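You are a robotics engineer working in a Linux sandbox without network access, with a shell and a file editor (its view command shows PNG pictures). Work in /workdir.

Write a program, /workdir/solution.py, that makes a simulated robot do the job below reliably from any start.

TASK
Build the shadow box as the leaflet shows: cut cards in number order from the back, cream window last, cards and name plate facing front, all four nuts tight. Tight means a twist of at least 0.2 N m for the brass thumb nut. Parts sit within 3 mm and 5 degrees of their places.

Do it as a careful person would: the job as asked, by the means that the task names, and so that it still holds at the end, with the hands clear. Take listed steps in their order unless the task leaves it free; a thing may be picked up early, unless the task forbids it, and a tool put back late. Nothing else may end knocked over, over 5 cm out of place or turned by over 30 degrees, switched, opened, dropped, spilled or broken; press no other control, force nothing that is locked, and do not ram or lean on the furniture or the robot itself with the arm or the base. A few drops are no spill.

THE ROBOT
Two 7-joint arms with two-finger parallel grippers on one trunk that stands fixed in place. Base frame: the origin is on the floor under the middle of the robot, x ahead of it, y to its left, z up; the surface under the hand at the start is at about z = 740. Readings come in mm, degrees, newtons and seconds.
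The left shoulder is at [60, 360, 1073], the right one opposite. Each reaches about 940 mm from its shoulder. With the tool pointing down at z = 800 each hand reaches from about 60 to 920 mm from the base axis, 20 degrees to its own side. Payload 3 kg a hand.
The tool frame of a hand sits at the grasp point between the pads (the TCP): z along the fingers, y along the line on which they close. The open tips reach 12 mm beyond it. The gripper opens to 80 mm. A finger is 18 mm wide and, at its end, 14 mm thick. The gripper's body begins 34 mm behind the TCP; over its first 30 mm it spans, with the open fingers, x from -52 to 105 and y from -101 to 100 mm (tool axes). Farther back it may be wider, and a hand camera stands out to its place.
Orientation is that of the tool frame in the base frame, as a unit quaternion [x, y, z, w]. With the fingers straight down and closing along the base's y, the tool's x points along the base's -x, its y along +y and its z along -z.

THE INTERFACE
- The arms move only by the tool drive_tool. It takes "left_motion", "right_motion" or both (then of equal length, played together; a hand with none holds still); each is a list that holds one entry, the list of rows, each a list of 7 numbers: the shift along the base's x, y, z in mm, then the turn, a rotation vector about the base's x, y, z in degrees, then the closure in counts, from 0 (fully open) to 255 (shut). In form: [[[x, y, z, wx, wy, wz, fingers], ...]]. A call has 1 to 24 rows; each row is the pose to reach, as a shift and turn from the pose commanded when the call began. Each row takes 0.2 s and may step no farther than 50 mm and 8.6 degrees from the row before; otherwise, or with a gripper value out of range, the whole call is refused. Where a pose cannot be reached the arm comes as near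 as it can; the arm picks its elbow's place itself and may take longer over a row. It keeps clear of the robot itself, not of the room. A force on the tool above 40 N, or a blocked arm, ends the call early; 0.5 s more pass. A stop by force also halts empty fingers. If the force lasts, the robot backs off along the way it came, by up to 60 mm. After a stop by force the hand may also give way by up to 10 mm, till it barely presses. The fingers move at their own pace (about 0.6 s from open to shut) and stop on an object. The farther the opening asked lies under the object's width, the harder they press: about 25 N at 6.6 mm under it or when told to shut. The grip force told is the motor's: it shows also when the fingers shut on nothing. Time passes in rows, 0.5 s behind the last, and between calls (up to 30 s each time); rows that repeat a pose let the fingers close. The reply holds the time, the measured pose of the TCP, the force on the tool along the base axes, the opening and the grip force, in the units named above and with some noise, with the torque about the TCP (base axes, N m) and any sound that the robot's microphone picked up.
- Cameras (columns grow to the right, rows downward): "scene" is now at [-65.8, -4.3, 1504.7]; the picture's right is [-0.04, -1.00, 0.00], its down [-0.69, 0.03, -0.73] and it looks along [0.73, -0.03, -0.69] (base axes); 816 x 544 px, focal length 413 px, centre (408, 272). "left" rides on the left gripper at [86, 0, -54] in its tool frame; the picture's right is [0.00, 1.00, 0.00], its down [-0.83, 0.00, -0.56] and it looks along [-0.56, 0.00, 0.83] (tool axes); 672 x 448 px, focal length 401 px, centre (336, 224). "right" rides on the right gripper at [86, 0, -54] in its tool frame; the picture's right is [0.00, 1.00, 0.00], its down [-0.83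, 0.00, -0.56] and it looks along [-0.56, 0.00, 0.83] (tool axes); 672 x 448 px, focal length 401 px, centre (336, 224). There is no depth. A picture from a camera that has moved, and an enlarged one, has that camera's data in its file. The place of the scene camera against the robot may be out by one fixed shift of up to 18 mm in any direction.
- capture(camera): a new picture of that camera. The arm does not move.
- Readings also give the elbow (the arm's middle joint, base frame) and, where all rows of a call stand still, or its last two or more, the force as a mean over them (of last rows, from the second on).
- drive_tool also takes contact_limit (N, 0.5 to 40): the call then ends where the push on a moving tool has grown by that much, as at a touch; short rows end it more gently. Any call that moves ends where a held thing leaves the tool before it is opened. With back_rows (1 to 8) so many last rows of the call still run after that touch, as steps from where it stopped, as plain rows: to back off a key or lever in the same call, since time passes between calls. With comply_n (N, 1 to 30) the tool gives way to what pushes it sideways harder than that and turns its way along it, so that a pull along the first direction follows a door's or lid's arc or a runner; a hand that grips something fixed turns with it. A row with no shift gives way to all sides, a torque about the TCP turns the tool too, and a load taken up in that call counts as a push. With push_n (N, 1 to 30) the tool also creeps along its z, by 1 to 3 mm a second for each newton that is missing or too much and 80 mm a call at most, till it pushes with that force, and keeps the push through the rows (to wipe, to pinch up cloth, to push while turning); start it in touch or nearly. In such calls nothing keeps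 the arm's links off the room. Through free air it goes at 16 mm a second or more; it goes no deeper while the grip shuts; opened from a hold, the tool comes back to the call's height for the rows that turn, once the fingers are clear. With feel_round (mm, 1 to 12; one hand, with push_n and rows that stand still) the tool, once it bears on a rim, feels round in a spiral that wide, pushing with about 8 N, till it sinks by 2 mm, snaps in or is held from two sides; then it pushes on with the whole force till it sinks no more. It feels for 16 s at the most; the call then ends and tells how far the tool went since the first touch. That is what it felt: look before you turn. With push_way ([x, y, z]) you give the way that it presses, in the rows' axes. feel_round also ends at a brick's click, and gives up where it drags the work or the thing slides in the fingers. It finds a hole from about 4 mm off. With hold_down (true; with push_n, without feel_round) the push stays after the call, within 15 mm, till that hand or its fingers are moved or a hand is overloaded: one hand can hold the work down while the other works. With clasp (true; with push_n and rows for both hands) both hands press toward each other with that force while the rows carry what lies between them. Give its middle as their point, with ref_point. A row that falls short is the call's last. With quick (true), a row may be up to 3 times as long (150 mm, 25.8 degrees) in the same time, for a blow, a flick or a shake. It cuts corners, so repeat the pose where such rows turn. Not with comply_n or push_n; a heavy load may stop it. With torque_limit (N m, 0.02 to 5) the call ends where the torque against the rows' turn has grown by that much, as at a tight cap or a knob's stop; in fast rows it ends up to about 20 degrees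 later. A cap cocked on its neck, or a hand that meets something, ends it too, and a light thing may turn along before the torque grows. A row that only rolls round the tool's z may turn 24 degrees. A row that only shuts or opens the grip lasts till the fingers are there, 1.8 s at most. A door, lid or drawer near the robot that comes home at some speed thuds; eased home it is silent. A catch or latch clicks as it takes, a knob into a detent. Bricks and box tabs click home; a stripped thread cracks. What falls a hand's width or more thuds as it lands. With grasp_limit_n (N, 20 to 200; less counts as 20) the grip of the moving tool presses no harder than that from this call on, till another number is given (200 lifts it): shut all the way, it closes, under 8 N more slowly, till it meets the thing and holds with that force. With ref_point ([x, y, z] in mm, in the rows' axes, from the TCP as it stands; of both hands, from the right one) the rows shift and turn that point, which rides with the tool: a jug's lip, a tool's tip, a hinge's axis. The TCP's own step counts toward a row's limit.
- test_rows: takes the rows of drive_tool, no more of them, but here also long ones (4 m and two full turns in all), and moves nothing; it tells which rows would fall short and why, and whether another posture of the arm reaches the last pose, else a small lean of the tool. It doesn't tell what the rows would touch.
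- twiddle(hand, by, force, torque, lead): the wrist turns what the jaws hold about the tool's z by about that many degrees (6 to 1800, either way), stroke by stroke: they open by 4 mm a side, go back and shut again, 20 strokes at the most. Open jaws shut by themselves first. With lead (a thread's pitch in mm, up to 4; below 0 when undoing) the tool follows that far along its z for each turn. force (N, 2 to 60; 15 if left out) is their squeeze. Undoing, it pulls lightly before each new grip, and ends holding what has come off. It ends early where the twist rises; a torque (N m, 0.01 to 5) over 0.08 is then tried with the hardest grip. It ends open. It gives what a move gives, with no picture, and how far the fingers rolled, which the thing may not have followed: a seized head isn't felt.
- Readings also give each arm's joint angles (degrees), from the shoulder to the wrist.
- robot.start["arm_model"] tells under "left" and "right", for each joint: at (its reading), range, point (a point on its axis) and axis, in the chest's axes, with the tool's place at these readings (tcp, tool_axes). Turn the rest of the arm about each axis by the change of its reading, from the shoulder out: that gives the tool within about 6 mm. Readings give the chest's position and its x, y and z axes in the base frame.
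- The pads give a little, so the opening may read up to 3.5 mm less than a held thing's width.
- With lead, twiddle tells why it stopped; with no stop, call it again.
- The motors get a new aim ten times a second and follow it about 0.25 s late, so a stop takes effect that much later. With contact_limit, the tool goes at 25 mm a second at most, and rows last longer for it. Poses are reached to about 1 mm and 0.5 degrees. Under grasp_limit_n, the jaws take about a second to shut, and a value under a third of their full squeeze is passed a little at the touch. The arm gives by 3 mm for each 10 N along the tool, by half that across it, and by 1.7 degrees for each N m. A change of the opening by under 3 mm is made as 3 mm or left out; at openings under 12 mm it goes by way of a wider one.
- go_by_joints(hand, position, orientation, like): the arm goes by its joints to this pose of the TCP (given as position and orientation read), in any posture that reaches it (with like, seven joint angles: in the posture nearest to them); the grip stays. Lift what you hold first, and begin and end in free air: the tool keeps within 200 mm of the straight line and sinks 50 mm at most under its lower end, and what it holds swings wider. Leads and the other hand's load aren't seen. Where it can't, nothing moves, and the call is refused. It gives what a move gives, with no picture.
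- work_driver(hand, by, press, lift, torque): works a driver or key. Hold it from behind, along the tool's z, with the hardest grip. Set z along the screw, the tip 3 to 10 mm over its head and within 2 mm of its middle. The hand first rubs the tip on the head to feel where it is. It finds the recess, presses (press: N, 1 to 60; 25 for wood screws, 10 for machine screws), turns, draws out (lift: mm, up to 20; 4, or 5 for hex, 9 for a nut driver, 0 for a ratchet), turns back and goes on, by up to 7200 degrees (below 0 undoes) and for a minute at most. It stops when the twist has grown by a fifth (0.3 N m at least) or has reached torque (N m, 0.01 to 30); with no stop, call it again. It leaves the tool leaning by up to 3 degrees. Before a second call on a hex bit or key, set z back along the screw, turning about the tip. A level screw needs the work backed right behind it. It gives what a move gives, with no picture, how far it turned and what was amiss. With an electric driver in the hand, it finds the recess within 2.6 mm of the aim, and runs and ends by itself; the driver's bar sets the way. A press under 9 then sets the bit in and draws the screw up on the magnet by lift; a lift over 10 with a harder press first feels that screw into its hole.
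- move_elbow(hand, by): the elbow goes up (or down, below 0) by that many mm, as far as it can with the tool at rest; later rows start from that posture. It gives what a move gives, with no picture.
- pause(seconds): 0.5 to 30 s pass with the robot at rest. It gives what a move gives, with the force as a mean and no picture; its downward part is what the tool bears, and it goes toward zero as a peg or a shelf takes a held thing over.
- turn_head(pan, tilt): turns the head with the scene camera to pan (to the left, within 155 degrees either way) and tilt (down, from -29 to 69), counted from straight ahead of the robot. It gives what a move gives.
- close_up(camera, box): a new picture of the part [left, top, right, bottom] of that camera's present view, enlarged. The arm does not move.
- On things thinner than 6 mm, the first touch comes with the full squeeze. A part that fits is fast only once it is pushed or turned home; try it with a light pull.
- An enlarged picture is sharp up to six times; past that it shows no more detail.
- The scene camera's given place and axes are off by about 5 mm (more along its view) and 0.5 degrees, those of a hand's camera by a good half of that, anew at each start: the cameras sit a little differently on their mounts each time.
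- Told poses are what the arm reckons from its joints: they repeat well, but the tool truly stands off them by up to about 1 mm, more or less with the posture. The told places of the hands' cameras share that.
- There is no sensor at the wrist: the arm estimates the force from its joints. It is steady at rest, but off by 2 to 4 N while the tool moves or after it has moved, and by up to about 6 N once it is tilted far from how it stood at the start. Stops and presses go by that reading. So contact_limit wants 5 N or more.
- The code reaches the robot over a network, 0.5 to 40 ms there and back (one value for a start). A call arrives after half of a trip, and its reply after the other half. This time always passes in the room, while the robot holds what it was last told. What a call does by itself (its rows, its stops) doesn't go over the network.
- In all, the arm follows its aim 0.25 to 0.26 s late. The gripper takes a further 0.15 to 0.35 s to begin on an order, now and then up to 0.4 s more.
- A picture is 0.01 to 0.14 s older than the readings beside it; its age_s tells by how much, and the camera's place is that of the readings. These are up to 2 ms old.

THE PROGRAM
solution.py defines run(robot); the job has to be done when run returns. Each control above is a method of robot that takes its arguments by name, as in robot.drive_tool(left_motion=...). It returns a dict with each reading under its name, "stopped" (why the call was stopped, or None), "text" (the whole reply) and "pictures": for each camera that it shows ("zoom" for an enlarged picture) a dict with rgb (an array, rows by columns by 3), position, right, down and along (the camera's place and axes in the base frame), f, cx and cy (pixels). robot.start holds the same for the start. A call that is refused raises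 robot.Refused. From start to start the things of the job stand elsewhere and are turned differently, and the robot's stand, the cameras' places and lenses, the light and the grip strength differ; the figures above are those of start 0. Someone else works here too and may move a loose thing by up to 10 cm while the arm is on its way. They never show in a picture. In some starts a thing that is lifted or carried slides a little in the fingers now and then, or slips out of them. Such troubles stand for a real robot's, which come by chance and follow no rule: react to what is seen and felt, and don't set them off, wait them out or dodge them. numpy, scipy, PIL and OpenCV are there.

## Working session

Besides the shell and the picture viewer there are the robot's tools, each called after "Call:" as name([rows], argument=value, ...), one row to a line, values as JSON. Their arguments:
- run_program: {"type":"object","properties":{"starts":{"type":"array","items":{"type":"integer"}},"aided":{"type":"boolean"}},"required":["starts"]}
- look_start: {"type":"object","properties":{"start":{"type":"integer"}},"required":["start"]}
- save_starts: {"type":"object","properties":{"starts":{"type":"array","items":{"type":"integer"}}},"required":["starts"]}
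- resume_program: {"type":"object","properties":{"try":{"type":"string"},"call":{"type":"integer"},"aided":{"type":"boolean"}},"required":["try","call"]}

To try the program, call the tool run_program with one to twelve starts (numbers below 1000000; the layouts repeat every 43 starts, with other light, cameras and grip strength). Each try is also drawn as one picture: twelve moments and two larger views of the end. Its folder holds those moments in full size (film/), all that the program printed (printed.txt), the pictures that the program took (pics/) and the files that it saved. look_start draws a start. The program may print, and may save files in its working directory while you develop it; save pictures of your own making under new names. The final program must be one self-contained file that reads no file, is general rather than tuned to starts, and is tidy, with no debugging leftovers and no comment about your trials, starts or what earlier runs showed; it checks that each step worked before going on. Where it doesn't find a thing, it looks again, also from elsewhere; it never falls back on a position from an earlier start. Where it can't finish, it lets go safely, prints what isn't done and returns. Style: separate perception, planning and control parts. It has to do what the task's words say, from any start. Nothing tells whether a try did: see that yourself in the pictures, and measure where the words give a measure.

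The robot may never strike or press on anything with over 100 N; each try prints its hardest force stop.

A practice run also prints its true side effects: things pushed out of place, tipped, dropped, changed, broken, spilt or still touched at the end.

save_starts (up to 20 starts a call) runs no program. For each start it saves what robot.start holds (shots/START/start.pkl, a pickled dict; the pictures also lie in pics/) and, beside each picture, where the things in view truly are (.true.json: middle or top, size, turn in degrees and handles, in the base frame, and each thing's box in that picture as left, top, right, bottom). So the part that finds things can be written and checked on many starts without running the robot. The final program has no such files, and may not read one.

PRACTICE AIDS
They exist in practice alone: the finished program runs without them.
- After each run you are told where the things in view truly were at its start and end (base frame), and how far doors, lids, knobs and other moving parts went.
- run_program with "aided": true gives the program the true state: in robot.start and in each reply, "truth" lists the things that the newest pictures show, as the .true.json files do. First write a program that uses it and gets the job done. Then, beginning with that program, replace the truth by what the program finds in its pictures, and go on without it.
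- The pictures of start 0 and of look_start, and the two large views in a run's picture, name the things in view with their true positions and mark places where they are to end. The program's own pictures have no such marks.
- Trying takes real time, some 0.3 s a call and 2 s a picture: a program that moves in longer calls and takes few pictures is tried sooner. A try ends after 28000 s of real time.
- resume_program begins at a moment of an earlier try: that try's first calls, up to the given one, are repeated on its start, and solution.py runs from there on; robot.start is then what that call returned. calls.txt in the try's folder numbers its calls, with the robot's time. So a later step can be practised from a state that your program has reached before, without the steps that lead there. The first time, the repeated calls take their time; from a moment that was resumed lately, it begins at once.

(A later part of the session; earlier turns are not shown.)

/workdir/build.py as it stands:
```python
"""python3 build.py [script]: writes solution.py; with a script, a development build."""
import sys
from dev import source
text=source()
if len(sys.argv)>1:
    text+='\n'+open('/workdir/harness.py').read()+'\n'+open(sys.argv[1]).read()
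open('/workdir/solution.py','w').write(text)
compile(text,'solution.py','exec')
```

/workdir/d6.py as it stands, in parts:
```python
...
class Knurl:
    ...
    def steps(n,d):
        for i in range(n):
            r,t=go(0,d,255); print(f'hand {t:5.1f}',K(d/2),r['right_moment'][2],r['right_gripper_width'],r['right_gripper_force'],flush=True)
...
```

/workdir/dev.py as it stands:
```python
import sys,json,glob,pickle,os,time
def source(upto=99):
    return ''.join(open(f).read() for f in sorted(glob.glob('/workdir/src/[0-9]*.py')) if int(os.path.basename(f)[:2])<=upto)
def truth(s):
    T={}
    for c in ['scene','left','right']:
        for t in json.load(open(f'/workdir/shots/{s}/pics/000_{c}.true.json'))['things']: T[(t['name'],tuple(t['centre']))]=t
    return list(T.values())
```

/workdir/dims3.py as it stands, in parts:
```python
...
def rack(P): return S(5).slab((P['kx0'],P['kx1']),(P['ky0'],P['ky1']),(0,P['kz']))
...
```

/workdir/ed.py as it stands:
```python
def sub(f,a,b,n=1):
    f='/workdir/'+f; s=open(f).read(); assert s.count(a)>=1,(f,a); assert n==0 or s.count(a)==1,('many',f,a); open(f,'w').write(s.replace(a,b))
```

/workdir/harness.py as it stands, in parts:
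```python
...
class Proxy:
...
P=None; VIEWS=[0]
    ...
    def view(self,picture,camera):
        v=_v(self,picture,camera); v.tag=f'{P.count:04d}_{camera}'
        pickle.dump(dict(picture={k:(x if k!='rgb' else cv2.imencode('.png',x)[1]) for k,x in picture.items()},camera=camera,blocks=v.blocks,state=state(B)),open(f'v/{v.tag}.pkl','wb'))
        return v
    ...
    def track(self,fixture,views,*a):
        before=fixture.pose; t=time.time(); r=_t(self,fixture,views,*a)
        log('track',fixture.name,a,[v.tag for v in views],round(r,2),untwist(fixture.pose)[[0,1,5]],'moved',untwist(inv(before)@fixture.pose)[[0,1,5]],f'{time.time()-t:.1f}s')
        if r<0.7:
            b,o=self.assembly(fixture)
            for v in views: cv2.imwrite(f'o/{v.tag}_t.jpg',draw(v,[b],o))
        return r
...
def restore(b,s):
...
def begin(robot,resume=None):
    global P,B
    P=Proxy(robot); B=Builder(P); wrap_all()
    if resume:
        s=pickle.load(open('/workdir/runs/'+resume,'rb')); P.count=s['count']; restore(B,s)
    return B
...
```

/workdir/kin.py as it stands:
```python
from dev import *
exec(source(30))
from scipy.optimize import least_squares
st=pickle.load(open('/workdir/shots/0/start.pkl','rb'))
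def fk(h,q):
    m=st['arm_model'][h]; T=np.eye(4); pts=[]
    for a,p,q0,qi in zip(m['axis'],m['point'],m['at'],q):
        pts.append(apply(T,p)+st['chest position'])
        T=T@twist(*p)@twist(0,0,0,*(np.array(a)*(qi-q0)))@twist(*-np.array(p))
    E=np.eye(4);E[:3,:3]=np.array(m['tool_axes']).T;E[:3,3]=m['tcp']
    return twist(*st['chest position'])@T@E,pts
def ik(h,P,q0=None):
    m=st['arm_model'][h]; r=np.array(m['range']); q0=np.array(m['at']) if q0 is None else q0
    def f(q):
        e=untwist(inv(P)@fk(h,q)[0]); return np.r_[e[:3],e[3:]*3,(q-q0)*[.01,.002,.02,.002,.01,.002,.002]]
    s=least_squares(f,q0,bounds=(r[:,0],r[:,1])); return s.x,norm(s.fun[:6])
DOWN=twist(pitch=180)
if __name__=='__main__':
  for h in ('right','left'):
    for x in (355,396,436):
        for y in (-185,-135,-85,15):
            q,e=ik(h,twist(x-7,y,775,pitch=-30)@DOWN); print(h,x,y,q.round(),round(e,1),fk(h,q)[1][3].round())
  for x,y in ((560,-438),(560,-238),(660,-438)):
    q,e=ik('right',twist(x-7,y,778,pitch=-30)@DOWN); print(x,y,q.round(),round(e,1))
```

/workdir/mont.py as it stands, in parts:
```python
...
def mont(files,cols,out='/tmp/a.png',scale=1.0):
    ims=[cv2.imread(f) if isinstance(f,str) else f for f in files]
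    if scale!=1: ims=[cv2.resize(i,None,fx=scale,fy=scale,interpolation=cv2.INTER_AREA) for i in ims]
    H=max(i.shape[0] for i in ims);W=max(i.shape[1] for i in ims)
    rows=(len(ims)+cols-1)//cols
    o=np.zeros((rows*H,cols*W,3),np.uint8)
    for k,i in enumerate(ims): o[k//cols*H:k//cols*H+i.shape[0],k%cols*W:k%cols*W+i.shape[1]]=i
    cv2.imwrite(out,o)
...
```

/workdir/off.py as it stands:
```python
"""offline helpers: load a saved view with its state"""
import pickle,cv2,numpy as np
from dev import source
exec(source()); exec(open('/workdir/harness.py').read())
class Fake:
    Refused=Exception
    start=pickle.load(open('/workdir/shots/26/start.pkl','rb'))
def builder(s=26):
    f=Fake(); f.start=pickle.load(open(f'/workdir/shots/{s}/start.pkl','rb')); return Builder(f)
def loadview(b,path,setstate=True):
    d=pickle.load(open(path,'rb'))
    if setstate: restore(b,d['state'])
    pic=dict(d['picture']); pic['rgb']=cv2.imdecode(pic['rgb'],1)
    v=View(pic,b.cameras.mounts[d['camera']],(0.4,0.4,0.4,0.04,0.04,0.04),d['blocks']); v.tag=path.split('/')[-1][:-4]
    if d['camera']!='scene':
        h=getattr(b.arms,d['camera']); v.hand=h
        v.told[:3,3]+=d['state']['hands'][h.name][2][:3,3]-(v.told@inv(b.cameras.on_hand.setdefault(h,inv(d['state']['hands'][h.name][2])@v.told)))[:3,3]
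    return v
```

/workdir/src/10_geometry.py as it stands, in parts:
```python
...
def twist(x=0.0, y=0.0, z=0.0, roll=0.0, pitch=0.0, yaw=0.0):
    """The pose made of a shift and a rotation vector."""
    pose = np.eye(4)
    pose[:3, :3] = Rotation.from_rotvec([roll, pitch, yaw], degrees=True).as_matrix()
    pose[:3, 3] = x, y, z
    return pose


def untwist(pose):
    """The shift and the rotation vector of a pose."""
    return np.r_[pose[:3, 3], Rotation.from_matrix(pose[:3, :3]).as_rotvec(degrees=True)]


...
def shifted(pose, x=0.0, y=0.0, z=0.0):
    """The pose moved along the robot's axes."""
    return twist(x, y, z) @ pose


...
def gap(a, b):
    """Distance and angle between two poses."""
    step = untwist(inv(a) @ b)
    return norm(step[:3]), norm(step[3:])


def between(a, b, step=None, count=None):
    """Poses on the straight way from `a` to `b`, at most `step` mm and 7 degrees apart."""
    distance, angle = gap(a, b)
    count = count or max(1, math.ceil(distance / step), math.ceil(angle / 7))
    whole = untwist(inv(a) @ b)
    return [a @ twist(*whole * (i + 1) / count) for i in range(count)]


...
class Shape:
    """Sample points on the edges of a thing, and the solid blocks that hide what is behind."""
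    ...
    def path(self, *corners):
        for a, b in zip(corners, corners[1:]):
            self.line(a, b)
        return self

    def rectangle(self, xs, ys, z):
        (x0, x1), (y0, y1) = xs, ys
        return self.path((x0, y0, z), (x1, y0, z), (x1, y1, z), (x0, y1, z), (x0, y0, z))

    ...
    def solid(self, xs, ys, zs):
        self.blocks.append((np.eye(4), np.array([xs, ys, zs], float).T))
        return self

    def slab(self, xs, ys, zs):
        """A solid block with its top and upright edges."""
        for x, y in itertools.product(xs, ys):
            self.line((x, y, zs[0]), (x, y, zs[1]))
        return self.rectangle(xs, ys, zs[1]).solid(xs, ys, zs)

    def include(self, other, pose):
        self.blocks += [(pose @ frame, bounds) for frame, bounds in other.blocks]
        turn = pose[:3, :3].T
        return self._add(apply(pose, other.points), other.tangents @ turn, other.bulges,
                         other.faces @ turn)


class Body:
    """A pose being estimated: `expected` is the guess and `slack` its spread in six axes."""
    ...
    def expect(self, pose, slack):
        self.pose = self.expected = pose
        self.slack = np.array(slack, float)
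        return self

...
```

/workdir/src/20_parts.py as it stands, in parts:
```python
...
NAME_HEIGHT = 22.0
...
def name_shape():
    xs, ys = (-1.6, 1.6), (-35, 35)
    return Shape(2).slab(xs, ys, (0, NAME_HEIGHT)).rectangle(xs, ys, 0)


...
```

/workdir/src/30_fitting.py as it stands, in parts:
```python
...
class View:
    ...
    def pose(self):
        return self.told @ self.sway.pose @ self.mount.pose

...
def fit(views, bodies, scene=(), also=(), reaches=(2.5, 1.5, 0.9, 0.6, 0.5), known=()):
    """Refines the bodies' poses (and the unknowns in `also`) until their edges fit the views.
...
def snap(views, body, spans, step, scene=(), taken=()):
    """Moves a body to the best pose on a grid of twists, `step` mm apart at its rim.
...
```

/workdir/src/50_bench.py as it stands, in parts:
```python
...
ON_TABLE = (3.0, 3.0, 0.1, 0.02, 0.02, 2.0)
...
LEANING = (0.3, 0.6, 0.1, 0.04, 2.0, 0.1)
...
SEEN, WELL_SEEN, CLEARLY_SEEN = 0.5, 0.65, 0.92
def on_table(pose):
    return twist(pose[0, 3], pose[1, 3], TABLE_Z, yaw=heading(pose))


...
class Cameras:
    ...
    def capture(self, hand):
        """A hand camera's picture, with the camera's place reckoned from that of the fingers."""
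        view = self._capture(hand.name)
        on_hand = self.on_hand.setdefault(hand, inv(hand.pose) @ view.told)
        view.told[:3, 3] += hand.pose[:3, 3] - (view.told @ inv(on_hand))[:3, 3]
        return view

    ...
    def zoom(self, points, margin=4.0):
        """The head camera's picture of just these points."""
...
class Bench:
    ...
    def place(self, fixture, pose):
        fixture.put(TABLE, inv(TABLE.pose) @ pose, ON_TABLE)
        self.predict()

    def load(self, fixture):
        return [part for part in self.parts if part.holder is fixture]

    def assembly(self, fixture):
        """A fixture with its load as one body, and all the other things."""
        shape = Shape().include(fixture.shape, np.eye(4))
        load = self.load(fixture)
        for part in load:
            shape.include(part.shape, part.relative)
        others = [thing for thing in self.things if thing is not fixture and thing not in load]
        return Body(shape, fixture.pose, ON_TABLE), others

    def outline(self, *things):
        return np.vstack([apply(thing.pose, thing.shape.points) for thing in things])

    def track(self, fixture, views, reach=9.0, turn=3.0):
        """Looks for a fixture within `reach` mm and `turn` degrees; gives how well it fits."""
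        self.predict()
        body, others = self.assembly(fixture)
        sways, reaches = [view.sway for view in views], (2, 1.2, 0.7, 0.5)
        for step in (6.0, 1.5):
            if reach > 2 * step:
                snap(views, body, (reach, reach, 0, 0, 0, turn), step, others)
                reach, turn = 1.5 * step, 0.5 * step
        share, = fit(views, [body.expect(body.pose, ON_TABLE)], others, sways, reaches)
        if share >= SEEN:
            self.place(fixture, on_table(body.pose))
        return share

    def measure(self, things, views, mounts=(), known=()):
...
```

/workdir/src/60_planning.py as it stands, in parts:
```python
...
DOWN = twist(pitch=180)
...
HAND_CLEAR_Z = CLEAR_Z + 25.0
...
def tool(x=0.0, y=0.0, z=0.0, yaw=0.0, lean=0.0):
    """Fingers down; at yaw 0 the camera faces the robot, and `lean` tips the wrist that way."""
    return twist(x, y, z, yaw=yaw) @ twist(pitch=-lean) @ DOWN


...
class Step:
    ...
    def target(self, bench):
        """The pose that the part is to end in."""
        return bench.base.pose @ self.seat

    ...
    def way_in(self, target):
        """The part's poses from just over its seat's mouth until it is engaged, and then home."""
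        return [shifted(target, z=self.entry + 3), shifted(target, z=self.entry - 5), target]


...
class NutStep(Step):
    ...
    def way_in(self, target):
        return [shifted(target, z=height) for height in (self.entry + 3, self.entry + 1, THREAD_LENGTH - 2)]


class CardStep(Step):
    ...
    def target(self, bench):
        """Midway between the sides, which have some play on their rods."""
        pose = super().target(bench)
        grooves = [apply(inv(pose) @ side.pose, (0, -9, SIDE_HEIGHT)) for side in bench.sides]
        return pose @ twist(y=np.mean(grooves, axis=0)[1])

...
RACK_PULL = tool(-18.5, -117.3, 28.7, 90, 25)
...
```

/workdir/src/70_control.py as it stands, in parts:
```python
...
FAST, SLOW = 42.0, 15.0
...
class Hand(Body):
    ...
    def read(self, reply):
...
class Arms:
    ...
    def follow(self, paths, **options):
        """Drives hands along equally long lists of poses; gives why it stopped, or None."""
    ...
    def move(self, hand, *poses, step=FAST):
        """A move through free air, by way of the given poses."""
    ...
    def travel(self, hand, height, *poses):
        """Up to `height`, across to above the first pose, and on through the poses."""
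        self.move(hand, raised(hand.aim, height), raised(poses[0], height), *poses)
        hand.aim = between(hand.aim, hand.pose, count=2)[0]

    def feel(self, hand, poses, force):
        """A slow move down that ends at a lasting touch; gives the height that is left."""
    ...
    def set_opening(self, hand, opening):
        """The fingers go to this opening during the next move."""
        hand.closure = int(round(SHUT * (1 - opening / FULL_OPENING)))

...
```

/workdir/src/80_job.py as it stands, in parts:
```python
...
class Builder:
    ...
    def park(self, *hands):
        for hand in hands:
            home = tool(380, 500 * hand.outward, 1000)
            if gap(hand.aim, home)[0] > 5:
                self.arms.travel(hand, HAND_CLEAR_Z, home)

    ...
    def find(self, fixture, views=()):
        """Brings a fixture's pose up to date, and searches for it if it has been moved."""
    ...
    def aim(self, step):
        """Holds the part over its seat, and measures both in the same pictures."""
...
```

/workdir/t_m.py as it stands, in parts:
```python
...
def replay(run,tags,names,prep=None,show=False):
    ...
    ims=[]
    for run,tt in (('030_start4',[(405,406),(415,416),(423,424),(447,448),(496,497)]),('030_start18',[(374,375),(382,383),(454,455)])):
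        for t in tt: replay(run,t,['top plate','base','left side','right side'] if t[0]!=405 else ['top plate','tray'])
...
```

```bash
cd /workdir; cat > d9.py <<'EOF'
def run(robot):
    if robot.start['time']>400: return name(robot)
    b=begin(robot,'034_start18/mark_install0.pkl'); a=b.arms; rack=b.bench.rack
    def creep(hand,way,n,step):
        for i in range(n):
            st=a.follow({hand:[shifted(hand.aim,way*step*k/3) for k in (1,2,3)]})
            print('   ',hand.pose[:3,3],hand.aim[:3,3],hand.force,hand.squeeze,st)
            if st: break
    h=a.left; a.set_opening(h,80); g=RACK_PULL
    a.travel(h,HAND_CLEAR_Z,shifted(rack.pose@g,z=140)); b.find(rack,[b.cameras.capture(h)])
    a.move(h,shifted(rack.pose@g,z=25),step=SLOW); a.feel(h,[rack.pose@g],10)
    print('pull'); creep(h,-1,12,3)
    print('push in pocket'); creep(h,1,8,6); creep(h,1,8,3)
    a.move(h,shifted(h.aim,-10)); a.move(h,shifted(h.aim,z=140),step=SLOW); b.park(h); 
    b.bench.track(rack,[b.cameras.zoom(b.bench.outline(rack),30)],60,10)
    g=tool(-148.0,-22,19,0,0)@twist(); g=tool(-148,-22,19,0,30)
    a.travel(h,HAND_CLEAR_Z,shifted(rack.pose@g,-30,0,140)); a.move(h,shifted(rack.pose@g,-30,0,8),step=SLOW)
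    print('push'); creep(h,1,2,10); creep(h,1,12,3)
    P.capture(camera='scene')
def name(robot):
    b=begin(robot); a=b.arms; h=a.right
    d=pickle.load(open('/workdir/runs/034_start24/v/0345_right.pkl','rb')); restore(b,d['state']); P.verbose=True
    st=b.steps[13]; part=st.part
    rel=part.relative@twist(-1.62,-0.01,-0.35,-0.12,8.21,-0.23)
    goal=st.way_in(st.target(b.bench))[0]@inv(rel); start=h.aim
    print(untwist(start),untwist(goal),robot.start.get('right_joint angles'))
    for p in between(start,goal,count=8):
        s=a.follow({h:[p]},contact_limit=10); print(h.pose[:3,3],untwist(inv(DOWN)@h.pose)[3:],h.force,h.elbow,P.last['right_joint angles'],s)
        if s: break
    P.close_up(camera='scene',box=[300,200,600,400])
    for p in between(h.aim,start,count=4):
        s=a.follow({h:[p]},contact_limit=10); print(h.pose[:3,3],untwist(inv(DOWN)@h.pose)[3:],h.force,h.elbow,P.last['right_joint angles'],s)
    s=a.follow({h:between(start,goal,15)+[goal]}); print(P.last['text'])
EOF
python3 build.py d9.py
```

```text
(no output)
```

Call:
resume_program(try="034_start18", call=75)

```text
start 18: the program ran to its end; ended at 200 s after 47 calls; force stops 0; side effects: shadow left is still touched; picture: runs/035_start18/film.png
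truly, at the start (base frame, mm): shadow box base middle [747.0, 12.0, 814.0], turned -162.0 degrees; grooved side middle [815.0, 172.0, 808.0], turned 90.0 degrees; grooved side middle [815.0, -369.0, 814.0], turned -90.0 degrees; blue cut card middle [887.0, 287.0, 807.0], turned -90.0 degrees; yellow cut card middle [722.0, 287.0, 807.0], turned -90.0 degrees; purple cut card middle [817.0, 287.0, 807.0], turned -90.0 degrees; teal cut card middle [935.0, 287.0, 807.0], turned -90.0 degrees; beige cut card middle [770.0, 287.0, 807.0], turned -90.0 degrees; brown cut card middle [864.0, 287.0, 807.0], turned -90.0 degrees; red cut card middle [699.0, 287.0, 807.0], turned -90.0 degrees; white cut card middle [793.0, 287.0, 807.0], turned -90.0 degrees; pink cut card middle [911.0, 287.0, 807.0], turned -90.0 degrees; green cut card middle [746.0, 287.0, 808.0], turned -90.0 degrees; cream window card middle [840.0, 287.0, 808.0], turned -90.0 degrees; clear top plate middle [863.0, -238.0, 784.0], turned -90.0 degrees; brass name plate middle [710.0, -238.0, 769.0], turned -90.0 degrees
truly, at the end (base frame, mm): shadow box base middle [495.0, 10.0, 814.0], turned -90.0 degrees; grooved side middle [504.0, 94.0, 818.0], turned 90.0 degrees; grooved side middle [815.0, -369.0, 814.0], turned -90.0 degrees; blue cut card middle [892.0, 282.0, 807.0], turned -92.0 degrees; yellow cut card middle [723.0, 288.0, 808.0], turned -92.0 degrees; purple cut card middle [817.0, 285.0, 807.0], turned -92.0 degrees; teal cut card middle [935.0, 280.0, 807.0], turned -92.0 degrees; beige cut card middle [770.0, 287.0, 807.0], turned -92.0 degrees; brown cut card middle [868.0, 283.0, 807.0], turned -92.0 degrees; red cut card middle [700.0, 290.0, 807.0], turned -92.0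 degrees; white cut card middle [794.0, 286.0, 807.0], turned -92.0 degrees; pink cut card middle [916.0, 281.0, 807.0], turned -92.0 degrees; green cut card middle [751.0, 287.0, 807.0], turned -92.0 degrees; cream window card middle [838.0, 284.0, 807.0], turned -92.0 degrees; clear top plate middle [863.0, -238.0, 784.0], turned -90.0 degrees; brass name plate middle [710.0, -238.0, 769.0], turned -90.0 degrees
.7 ] [6.1 2.4 3.8] 0.1 None
    [780.  169.3 770.8] [777.22 168.89 768.7 ] [5.8 2.5 3.3] 0.0 None
    [777.3 169.2 770.8] [774.22 168.89 768.7 ] [6.3 2.5 3.2] 0.1 None
    [774.3 169.2 771.1] [771.22 168.89 768.7 ] [6.7 2.1 5.5] 0.0 None
    [771.5 168.8 771.1] [768.22 168.89 768.7 ] [7.9 2.2 4.8] 0.2 None
    [767.8 168.7 771.1] [765.22 168.89 768.7 ] [7.4 1.6 5.7] 0.0 None
    [765.2 168.8 771.1] [762.22 168.89 768.7 ] [8.  1.7 5.2] 0.1 None
push in pocket
    [766.9 168.5 770.3] [768.22 168.89 768.7 ] [-2.7  1.4  5.7] 0.1 None
    [773.2 168.2 769.5] [774.22 168.89 768.7 ] [-3.4  1.8  4.4] 0.0 None
    [778.9 167.8 769.2] [780.22 168.89 768.7 ] [-4.7  1.2  4.5] 0.3 None
    [785.8 167.9 768.9] [786.22 168.89 768.7 ] [-4.1 -1.   4. ] 0.0 None
    [792.  167.8 769.1] [792.22 168.89 768.7 ] [-0.9 -1.3  2.4] 0.1 None
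    [798.4 167.8 768.7] [798.22 168.89 768.7 ] [-0.7 -1.8  2.3] 0.1 None
    [804.  167.7 769.1] [804.22 168.89 768.7 ] [-0.5 -2.8  2.5] 0.0 None
    [808.6 167.6 768.4] [810.22 168.89 768.7 ] [-0.6 -4.   2.2] 0.0 None
[100 t=168] drive_tool ['left hand out of reach, approached as far as the arm can: row 2 (row 2: the arm is stretched; short by 4.0 mm and 0.0 degrees)']
    [809.  167.6 768.7] [813.22 168.89 768.7 ] [-2.4 -3.8  2. ] 0.1 None
    [809.5 168.4 770.4] [809.5 168.4 770.4] [-1.1 -3.8  1.3] 0.2 the left hand fell short
[105 t=177] track rack (60, 10) ['0105_scene'] 0.86 [796.63 285.67  -2.35] moved [-20.33  -0.52  -2.23] 0.5s
push
    [628.5 269.9 767.1] [627.86 269.77 767.  ] [-0.8  1.2  1.2] 0.2 None
    [638.3 269.8 767.2] [637.86 269.77 767.  ] [-0.5  0.1  1.6] 0.1 None
    [641.6 270.5 767. ] [640.86 269.77 767.  ] [-0.3  0.3  1.6] 0.0 None
    [644.7 269.8 767.2] [643.86 269.77 767.  ] [-0.6  0.   1.7] 0.1 None
    [647.1 269.5 766.8] [646.86 269.77 767.  ] [-0.3  0.4  2.1] 0.0 None
    [650.  270.3 766.7] [649.86 269.77 767.  ] [-0.9  1.5  2.8] 0.0 None
    [652.8 269.8 766.8] [652.86 269.77 767.  ] [-3.7  1.1  2.8] 0.1 None
    [654.  270.1 766.5] [655.86 269.77 767.  ] [-8.1  1.2  2.3] 0.1 None
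    [657.  270.  766.6] [658.86 269.77 767.  ] [-8.2  0.9  2.1] 0.1 None
    [659.7 270.2 766.2] [661.86 269.77 767.  ] [-8.4  1.   2.3] 0.1 None
    [663.1 270.  766.7] [664.86 269.77 767.  ] [-7.6  0.1  1.7] 0.0 None
    [667.  269.4 767.5] [667.86 269.77 767.  ] [-7.   0.8  0.8] 0.1 None
    [668.9 269.3 766.4] [670.86 269.77 767.  ] [-7.1  1.3  0.8] 0.0 None
    [671.9 269.5 766.5] [673.86 269.77 767.  ] [-6.4  0.9  0.8] 0.1 None
```

Call:
resume_program(try="034_start24", call=345)

```text
start 24: the program ran to its end; ended at 515 s after 14 calls; force stops 0; side effects: shadow plate is still touched; picture: runs/036_start24/film.png
truly, at the start (base frame, mm): shadow box base middle [652.0, -35.0, 814.0], turned 88.0 degrees; grooved side middle [715.0, 122.0, 808.0], turned 90.0 degrees; grooved side middle [715.0, -419.0, 814.0], turned -90.0 degrees; blue cut card middle [787.0, 237.0, 807.0], turned -90.0 degrees; yellow cut card middle [622.0, 237.0, 807.0], turned -90.0 degrees; purple cut card middle [717.0, 237.0, 807.0], turned -90.0 degrees; teal cut card middle [835.0, 237.0, 807.0], turned -90.0 degrees; beige cut card middle [670.0, 237.0, 807.0], turned -90.0 degrees; brown cut card middle [764.0, 237.0, 807.0], turned -90.0 degrees; red cut card middle [599.0, 237.0, 807.0], turned -90.0 degrees; white cut card middle [693.0, 237.0, 807.0], turned -90.0 degrees; pink cut card middle [811.0, 237.0, 807.0], turned -90.0 degrees; green cut card middle [646.0, 237.0, 808.0], turned -90.0 degrees; cream window card middle [740.0, 237.0, 808.0], turned -90.0 degrees; clear top plate middle [763.0, -288.0, 784.0], turned -90.0 degrees; brass name plate middle [610.0, -288.0, 769.0], turned -90.0 degrees
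truly, at the end (base frame, mm): shadow box base middle [530.0, -40.0, 814.0], turned -90.0 degrees; grooved side middle [537.0, 43.0, 818.0], turned 90.0 degrees; grooved side middle [537.0, -125.0, 818.0], turned -90.0 degrees; blue cut card middle [593.0, -41.0, 817.0], turned -90.0 degrees; yellow cut card middle [581.0, -42.0, 817.0], turned -90.0 degrees; purple cut card middle [570.0, -42.0, 817.0], turned -90.0 degrees; teal cut card middle [560.0, -42.0, 817.0], turned -90.0 degrees; beige cut card middle [549.0, -42.0, 817.0], turned -90.0 degrees; brown cut card middle [537.0, -41.0, 817.0], turned -90.0 degrees; red cut card middle [526.0, -41.0, 817.0], turned -90.0 degrees; white cut card middle [515.0, -41.0, 817.0], turned -90.0 degrees; pink cut card middle [504.0, -41.0, 817.0], turned -90.0 degrees; green cut card middle [493.0, -41.0, 817.0], turned -90.0 degrees; cream window card middle [482.0, -42.0, 817.0], turned -90.0 degrees; clear top plate middle [763.0, -288.0, 784.0], turned -90.0 degrees; brass name plate middle [455.0, -40.0, 777.0], turned -90.0 degrees
47.79   0.17] [4.7, 27.2, 31.4, 135.3, -92.5, 25.9, 118.2]
[446.3 -40.2 796.8] [  0.   -24.96   0.  ] [ 0.  -2.  -0.3] [ 293.2 -348.8 1302.1] [-12.8, 34.8, 49.5, 135.8, -99.0, 36.7, 118.4] None
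[446.5 -39.6 795.4] [ -0.12 -26.24   0.  ] [-1.  -2.2 -0.9] [ 313.  -383.2 1277.9] [-21.3, 42.3, 58.3, 136.4, -104.6, 45.3, 118.3] None
[446.3 -39.8 794.9] [ -0.   -27.18  -0.12] [ 0.2 -1.2 -0.6] [ 320.8 -396.  1266.1] [-23.8, 45.5, 61.1, 136.9, -107.1, 49.2, 118.5] None
[445.3 -39.6 793.4] [ -0.35 -28.35  -0.12] [ 0.2  0.7 -0.4] [ 329.1 -410.9 1251. ] [-26.4, 49.3, 63.7, 137.5, -110.4, 53.2, 118.8] None
[445.2 -39.6 792.5] [ -0.12 -29.18  -0.12] [ 0.4 -1.8 -1.3] [ 335.1 -420.9 1237.9] [-28.0, 52.5, 65.5, 137.9, -112.7, 56.7, 118.6] None
[445.3 -39.6 791.7] [ -0.   -30.16  -0.12] [ 0.8  1.  -0.1] [ 340.  -430.  1225.8] [-29.3, 55.4, 66.9, 138.4, -115.0, 60.1, 118.4] None
[445.  -39.2 791.7] [ -0.35 -31.32  -0.12] [-0.7 -0.4 -0.1] [ 344.  -438.1 1215. ] [-30.5, 57.9, 68.0, 139.0, -117.4, 62.6, 118.6] None
[445.1 -39.8 790. ] [ -0.23 -32.27  -0.12] [ 0.7 -0.3 -0.3] [ 347. -444. 1205.] [-31.3, 60.1, 68.6, 139.4, -119.4, 65.2, 118.6] None
[445.5 -39.5 792. ] [ -0.46 -30.13  -0.12] [-0.5 -0.3  0.4] [ 346.  -447.8 1204. ] [-32.1, 60.4, 69.2, 138.9, -117.2, 63.9, 116.6] None
[445.8 -40.  794.2] [ -0.12 -28.38   0.23] [ 2.1 -1.  -1.1] [ 346.1 -449.9 1204. ] [-32.5, 60.5, 69.7, 138.4, -114.6, 63.7, 115.0] None
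[446.4 -39.9 795.8] [  0.   -26.13   0.12] [ 1.4  0.1 -1. ] [ 345.  -452.9 1203.1] [-33.1, 60.8, 70.2, 137.8, -111.8, 62.9, 112.5] None
[447.  -39.7 797.9] [ -0.23 -24.13   0.23] [ 1.4  0.5 -1.5] [ 344.1 -457.  1200.9] [-33.8, 61.2, 70.7, 137.3, -109.6, 62.1, 110.6] None
time: 514.7
left_position: [379.9, 500.3, 999.6]
left_orientation: [-0.001, 1.0, 0.0, 0.0]
left_ft_force: [0.6, 0.0, 1.4]
left_moment: [0.06, 0.14, 0.14]
left_gripper_width: 12.2
left_gripper_force: 0.1
left_joint angles: [-53.4, -34.4, 31.0, 158.9, 21.2, 53.4, -40.1]
left_elbow: [22.9, 238.0, 1374.1]
right_position: [444.8, -39.6, 790.5]
right_orientation: [-0.001, 0.961, 0.003, 0.277]
right_ft_force: [2.2, -1.0, 0.2]
right_moment: [0.03, 0.16, 0.14]
right_gripper_width: 68.8
right_gripper_force: 30.6
right_joint angles: [-31.0, 59.4, 68.4, 139.3, -119.1, 64.5, 119.0]
right_elbow: [346.0, -442.0, 1207.9]
right joints allow a turn about the tool's z of: [0.0, -340.0]
chest position: [-0.1, -0.3, 1073.2]
chest axes: [[1.0, 0.0, 0.0], [0.0, 1.0, 0.0001], [0.0, -0.0001, 1.0]]
head pan, tilt: [-7.9, 43.0]
```

```bash
cd /workdir; cut -c1-200 runs/036_start24/printed.txt | head -4; cut -c1-200 runs/035_start18/printed.txt | head -14; cat > t2.py <<'EOF'
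from kin import *
def family(h,P,q0,name):
    print(name)
    m=st['arm_model'][h]; r=np.array(m['range'],float); r[6]=(-400,400)
    for d in (1,-1):
      q=np.array(q0,float)
      for j3 in np.arange(q0[2],d*101,d*15):
        def f(x):
            e=untwist(inv(P)@fk(h,x)[0]); return np.r_[e[:3],e[3:]*3,(x[2]-j3),(x-q)*0.001]
        s=least_squares(f,q,bounds=(r[:,0],r[:,1])); q=s.x
        print('   ',q.round(),round(norm(s.fun[:6]),1),fk(h,q)[1][3].round())
for x,y in ((446,-40),(403,-90),(412,9),(412,-190)):
    family('right',twist(x,y,785,pitch=-24)@DOWN,[4.7,27.2,30,135.3,-92.5,25.9,118.2],(x,y))
EOF
python3 t2.py
```

```text
[446.46 -39.89 796.75   0.02 155.94  -0.1 ] [444.49 -39.86 789.25  -0.08 147.79   0.17] [4.7, 27.2, 31.4, 135.3, -92.5, 25.9, 118.2]
[446.3 -40.2 796.8] [  0.   -24.96   0.  ] [ 0.  -2.  -0.3] [ 293.2 -348.8 1302.1] [-12.8, 34.8, 49.5, 135.8, -99.0, 36.7, 118.4] None
[446.5 -39.6 795.4] [ -0.12 -26.24   0.  ] [-1.  -2.2 -0.9] [ 313.  -383.2 1277.9] [-21.3, 42.3, 58.3, 136.4, -104.6, 45.3, 118.3] None
[446.3 -39.8 794.9] [ -0.   -27.18  -0.12] [ 0.2 -1.2 -0.6] [ 320.8 -396.  1266.1] [-23.8, 45.5, 61.1, 136.9, -107.1, 49.2, 118.5] None
[77 t=140] track rack () ['0077_left'] 0.88 [816.97 286.15  -0.12] moved [ 0.14 -0.13 -0.03] 0.3s
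[79 t=144] feel limit 10 left -0.3 force [-1.2  0.1  0.3] at [798.4 168.8 768.4]
pull
    [794.9 169.4 768.1] [795.22 168.89 768.7 ] [-1.   0.5 -0.2] 0.1 None
    [793.1 168.9 769.3] [792.22 168.89 768.7 ] [3.1 0.5 1.9] 0.0 None
    [791.1 169.1 769.7] [789.22 168.89 768.7 ] [4.7 1.6 2.3] 0.0 None
    [787.8 169.1 770.1] [786.22 168.89 768.7 ] [5.1 2.9 2.3] 0.1 None
    [785.3 169.4 770.3] [783.22 168.89 768.7 ] [6.2 2.5 3.3] 0.0 None
    [783.  169.2 770.6] [780.22 168.89 768.7 ] [6.1 2.4 3.8] 0.1 None
    [780.  169.3 770.8] [777.22 168.89 768.7 ] [5.8 2.5 3.3] 0.0 None
    [777.3 169.2 770.8] [774.22 168.89 768.7 ] [6.3 2.5 3.2] 0.1 None
    [774.3 169.2 771.1] [771.22 168.89 768.7 ] [6.7 2.1 5.5] 0.0 None
    [771.5 168.8 771.1] [768.22 168.89 768.7 ] [7.9 2.2 4.8] 0.2 None
    [767.8 168.7 771.1] [765.22 168.89 768.7 ] [7.4 1.6 5.7] 0.0 None
(446, -40)
    [  6.  29.  30. 134. -95.  26. 120.] 0.0 [ 270. -297. 1315.]
    [ -9.  35.  45. 135. -99.  34. 119.] 0.0 [ 295. -337. 1299.]
    [ -24.   47.   60.  136. -105.   48.  116.] 0.0 [ 327. -399. 1257.]
    [ -40.   82.   75.  138. -120.   79.  104.] 0.0 [ 354. -500. 1098.]
    [ -44.   99.   78.  140. -128.   92.   97.] 2.3 [ 339. -516. 1007.]
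    [  6.  29.  30. 134. -95.  26. 120.] 0.0 [ 270. -297. 1315.]
    [ 21.  26.  15. 134. -91.  19. 121.] 0.0 [ 250. -265. 1322.]
    [ 35.  25.   0. 134. -88.  14. 121.] 0.0 [ 231. -238. 1323.]
    [ 50.  26. -15. 135. -83.   8. 120.] 0.0 [ 211. -212. 1322.]
    [ 65.  29. -30. 136. -75.   2. 115.] 0.0 [ 187. -182. 1316.]
    [ 81.  33. -43. 141. -45.  -6.  92.] 1.7 [ 149. -147. 1304.]
    [  92.   51.  -60.  123. -104.  -25.  161.] 0.0 [ 121.  -86. 1240.]
    [ 99.  60. -68. 125. -93. -33. 155.] 2.2 [  91.  -62. 1203.]
    [100.  61. -69. 126. -91. -33. 154.] 6.0 [  83.  -59. 1199.]
(403, -90)
    [   3.   23.   30.  144. -105.   23.  130.] 0.0 [ 246. -310. 1337.]
    [ -13.   28.   45.  145. -106.   30.  127.] 0.0 [ 266. -347. 1326.]
    [ -29.   39.   60.  146. -109.   42.  122.] 0.0 [ 295. -408. 1294.]
    [ -52.   89.   74.  151. -127.   86.  102.] 0.1 [ 317. -561. 1059.]
    [ -52.   89.   75.  150. -126.   87.  102.] 3.1 [ 317. -560. 1055.]
    [   3.   23.   30.  144. -105.   23.  130.] 0.0 [ 246. -310. 1337.]
    [  18.   21.   15.  143. -104.   18.  133.] 0.0 [ 230. -282. 1341.]
    [  33.   20.    0.  143. -104.   13.  135.] 0.0 [ 215. -258. 1342.]
    [  49.   21.  -15.  142. -104.    9.  138.] 0.0 [ 200. -234. 1340.]
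    [  64.   24.  -30.  141. -105.    3.  143.] 0.0 [ 182. -206. 1334.]
    [  80.   31.  -45.  135. -122.   -6.  167.] 0.0 [ 153. -158. 1313.]
    [ 96.  39. -60. 149. -60. -18. 109.] 0.0 [ 106. -123. 1294.]
    [105.  57. -71. 143. -77. -33. 135.] 1.2 [  62.  -70. 1224.]
    [106.  58. -72. 143. -78. -33. 137.] 4.8 [  56.  -68. 1220.]
(412, 9)
    [ 14.  30.  30. 133. -89.  29. 122.] 0.0 [ 262. -267. 1312.]
    [ -0.  36.  45. 133. -95.  38. 122.] 0.0 [ 292. -303. 1296.]
    [ -15.   48.   60.  134. -102.   51.  120.] 0.0 [ 332. -358. 1253.]
    [ -30.   79.   75.  136. -117.   80.  111.] 0.0 [ 373. -446. 1110.]
    [ -34.   99.   79.  137. -127.   95.  103.] 2.0 [ 362. -467. 1008.]
    [ 14.  30.  30. 133. -89.  29. 122.] 0.0 [ 262. -267. 1312.]
    [ 29.  27.  15. 133. -85.  22. 122.] 0.0 [ 237. -239. 1319.]
    [ 44.  26.   0. 133. -80.  17. 120.] 0.0 [ 213. -214. 1322.]
    [ 58.  26. -15. 134. -73.  11. 117.] 0.0 [ 189. -190. 1320.]
    [ 74.  29. -30. 136. -61.   4. 109.] 0.0 [ 159. -164. 1315.]
    [ 90.  34. -41. 141. -25.  -2.  82.] 2.3 [ 113. -132. 1301.]
    [ 93.  36. -46. 141. -40.  -5.  97.] 9.8 [ 107. -126. 1296.]
    [ 104.   62.  -67.  120. -103.  -33.  173.] 3.1 [  61.  -57. 1195.]
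    [106.  63. -68. 121. -99. -33. 170.] 7.2 [  51.  -55. 1190.]
(412, -190)
    [ -12.   19.   30.  149. -123.   18.  135.] 0.0 [ 236. -356. 1348.]
    [ -29.   23.   45.  151. -121.   24.  129.] 0.0 [ 245. -395. 1340.]
    [ -46.   33.   60.  153. -119.   34.  120.] 0.0 [ 256. -461. 1314.]
    [ -69.   72.   72.  158. -126.   68.   98.] 0.7 [ 243. -621. 1144.]
    [ -69.   73.   73.  158. -125.   69.   97.] 4.0 [ 244. -620. 1144.]
    [ -12.   19.   30.  149. -123.   18.  135.] 0.0 [ 236. -356. 1348.]
    [   4.   17.   15.  148. -125.   14.  141.] 0.0 [ 229. -327. 1351.]
    [  20.   17.    0.  147. -129.   10.  148.] 0.0 [ 222. -301. 1351.]
    [  37.   18.  -15.  145. -135.    7.  158.] 0.0 [ 213. -272. 1348.]
    [  56.   22.  -30.  141. -151.    2.  181.] 0.0 [ 197. -229. 1339.]
    [  70.   26.  -39.  139. -164.   -0.  201.] 5.4 [ 176. -193. 1329.]
    [  77.   28.  -44.  140. -164.   -1.  204.] 11.8 [ 162. -178. 1325.]
    [ 93.  47. -68. 158. -54. -33.  96.] 4.8 [ 123. -104. 1266.]
    [ 95.  49. -70. 156. -60. -33. 103.] 9.7 [ 113.  -96. 1258.]
```

```bash
cd /workdir; ls shots | sort -n | tr '\n' ' '; cat > p3.py <<'EOF'
from ed import sub
sub('src/10_geometry.py','''    """Poses on the straight way from `a` to `b`, at most `step` mm and 7 degrees apart."""
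    distance, angle = gap(a, b)
    count = count or max(1, math.ceil(distance / step), math.ceil(angle / 7))''','''    """Poses on the straight way from `a` to `b`, `step` mm apart; a degree counts as 6 mm."""
    distance, angle = gap(a, b)
    count = count or max(1, math.ceil(max(distance, 6 * angle) / step))''')
sub('src/20_parts.py','''    xs, ys = (-1.6, 1.6), (-35, 35)
    return Shape(2).slab(xs, ys, (0, NAME_HEIGHT)).rectangle(xs, ys, 0)
''','''    xs, top = (-1.6, 1.6), NAME_HEIGHT
    shape = Shape(2).solid(xs, (-35, 35), (0, top)).rectangle(xs, (-35, 35), top)
    for x in xs:
        shape.path((x, -35, top), (x, -35, 2), (x, -33, 0), (x, 33, 0), (x, 35, 2), (x, 35, top))
    return shape
''')
sub('src/50_bench.py','''    def assembly(self, fixture):
        """A fixture with its load as one body, and all the other things."""
        shape = Shape().include(fixture.shape, np.eye(4))
        load = self.load(fixture)
''','''    def assembly(self, fixture, leaning=True):
        """A fixture with its load as one body, and all the other things."""
        shape = Shape().include(fixture.shape, np.eye(4))
        load = [part for part in self.load(fixture) if leaning or part.play != LEANING]
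''')
sub('src/50_bench.py','''        body, others = self.assembly(fixture)
        sways, reaches = [view.sway for view in views], (2, 1.2, 0.7, 0.5)
        for step in (6.0, 1.5):
            if reach > 2 * step:
                snap(views, body, (reach, reach, 0, 0, 0, turn), step, others)
                reach, turn = 1.5 * step, 0.5 * step
        share, = fit(views, [body.expect(body.pose, ON_TABLE)], others, sways, reaches)
        if share >= SEEN:
            self.place(fixture, on_table(body.pose))
        return share
''','''        body, others = self.assembly(fixture, leaning=False)
        reaches = (2, 1.2, 0.7, 0.5)
        share, = fit(views, [body], others, (), reaches)
        if share < CLEARLY_SEEN:
            moved = Body(body.shape, fixture.pose)
            for step in (6.0, 1.5):
                if reach > 2 * step:
                    snap(views, moved, (reach, reach, 0, 0, 0, turn), step, others)
                    reach, turn = 1.5 * step, 0.5 * step
            if fit(views, [moved.expect(moved.pose, ON_TABLE)], others, (), reaches)[0] > share:
                body = moved
        share, = fit(views, [body], others, [view.sway for view in views], reaches[1:])
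        if share >= SEEN:
            self.place(fixture, on_table(body.pose))
        return share
''')
EOF
python3 p3.py; cat > t3.py <<'EOF'
from off import *
from mont import mont
from t_m import replay
import glob,re
ims=[]
for run in ('030_start4','030_start18','034_start18','034_start24'):
    L=open(f'runs/{run}/printed.txt').read().split('\n')
    for i,l in enumerate(L):
        if 'measure' in l and 'right' in l and L[i+1].strip().startswith('name plate'):
            tags=[int(x) for x in re.findall(r"'(\d{4})_",l)]
            print('   was',L[i+1]); ims+=replay(run,tags,['name plate'],show=True)[1:]
mont([cv2.resize(i[250:490,150:600],None,fx=1,fy=1) for i in ims],4)
EOF
python3 t3.py | grep -v sway
```

```text
0 1 2 3 4 5 6 7 8 9 10 11 12 13 14 15 16 17 18 19 20 21 22 23 24 25 26 27 28 29 30 31 32 33 34 35 36 37 38 39    was        name plate 0.99 [ 0.14 -0.25  0.15 -0.   -0.84 -0.02]
     name plate 0.99 [ 0.08 -0.13  0.13 -0.01 -1.14  0.01] [-153.48   -0.21   18.29   -0.01    0.51    0.02]
   was        name plate 0.92 [-0.02  0.1  -0.83  0.33  9.46  0.26]
     name plate 0.97 [-0.22  0.01 -0.53  0.29  9.46  0.14] [   3.74    0.01   26.28   -0.1  -146.53    0.41]
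   was        name plate 0.99 [ 0.24  0.01  0.28  0.    0.29 -0.  ]
     name plate 0.99 [ 0.05 -0.43  0.43 -0.03  0.28 -0.01] [-83.95  -0.43  15.13  -0.03   0.28  -0.01]
   was        name plate 0.98 [-0.07  1.05 -0.02  0.01 -0.09 -0.02]
     name plate 0.97 [-0.1   1.05 -0.03 -0.   -0.62  0.01] [-153.55    0.94   18.29   -0.02    0.06    0.04]
   was        name plate 0.97 [-2.26 -0.41 -0.55 -0.25  7.87  0.34]
     name plate 0.99 [-2.29 -0.06 -0.38 -0.27  7.88  0.4 ] [   5.56   -0.06   25.3    -0.6  -148.12   -0.24]
   was        name plate 0.99 [-0.25  0.07  0.33 -0.13  0.13  0.08]
     name plate 0.99 [-0.41  0.22 -0.21 -0.18  0.12  0.08] [-84.41   0.22  14.49  -0.18   0.12   0.08]
   was        name plate 0.97 [-0.43  0.81  0.02  0.01  0.88 -0.02]
     name plate 0.96 [-0.51  0.81 -0.04 -0.    0.44  0.02] [-153.62    0.88   18.29   -0.01    0.29    0.04]
   was        name plate 0.98 [-0.49 -0.32 -0.24 -0.45  1.98 -0.52]
     name plate 0.99 [-0.54  0.06 -0.11 -0.44  2.65 -0.45] [   3.86    0.06   25.77    0.48 -153.35   -0.73]
   was        name plate 1.0 [ 0.05 -0.6   0.32 -0.1   0.1   0.15]
     name plate 1.0 [-0.15 -0.18 -0.02 -0.15  0.07  0.16] [-84.15  -0.18  14.68  -0.15   0.07   0.16]
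   was        name plate 0.99 [ 0.6  -0.24  0.06 -0.02 -2.28 -0.07]
     name plate 0.98 [ 0.49 -0.18  0.04  0.01 -2.16 -0.08] [-153.47   -0.01   18.27    0.01    0.16   -0.04]
   was        name plate 0.93 [-1.62 -0.01 -0.35 -0.12  8.21 -0.23]
     name plate 0.97 [-1.83 -0.05 -0.61 -0.06  8.13 -0.23] [   5.24   -0.05   25.7     0.29 -147.87   -0.14]
   was        name plate 0.96 [ 1.77  0.4  -0.47  1.34 -9.62 -0.35]
     name plate 1.0 [ 1.83  0.28  0.75  1.38 -9.77 -0.37] [   2.99    0.26   25.89    1.3  -157.55    1.46]
   was        name plate 1.0 [ 0.41 -1.11  0.5  -0.06 -0.17  0.11]
     name plate 1.0 [ 0.59 -0.81  1.61  0.02 -0.15  0.08] [-83.41  -0.81  16.31   0.02  -0.15   0.08]
```

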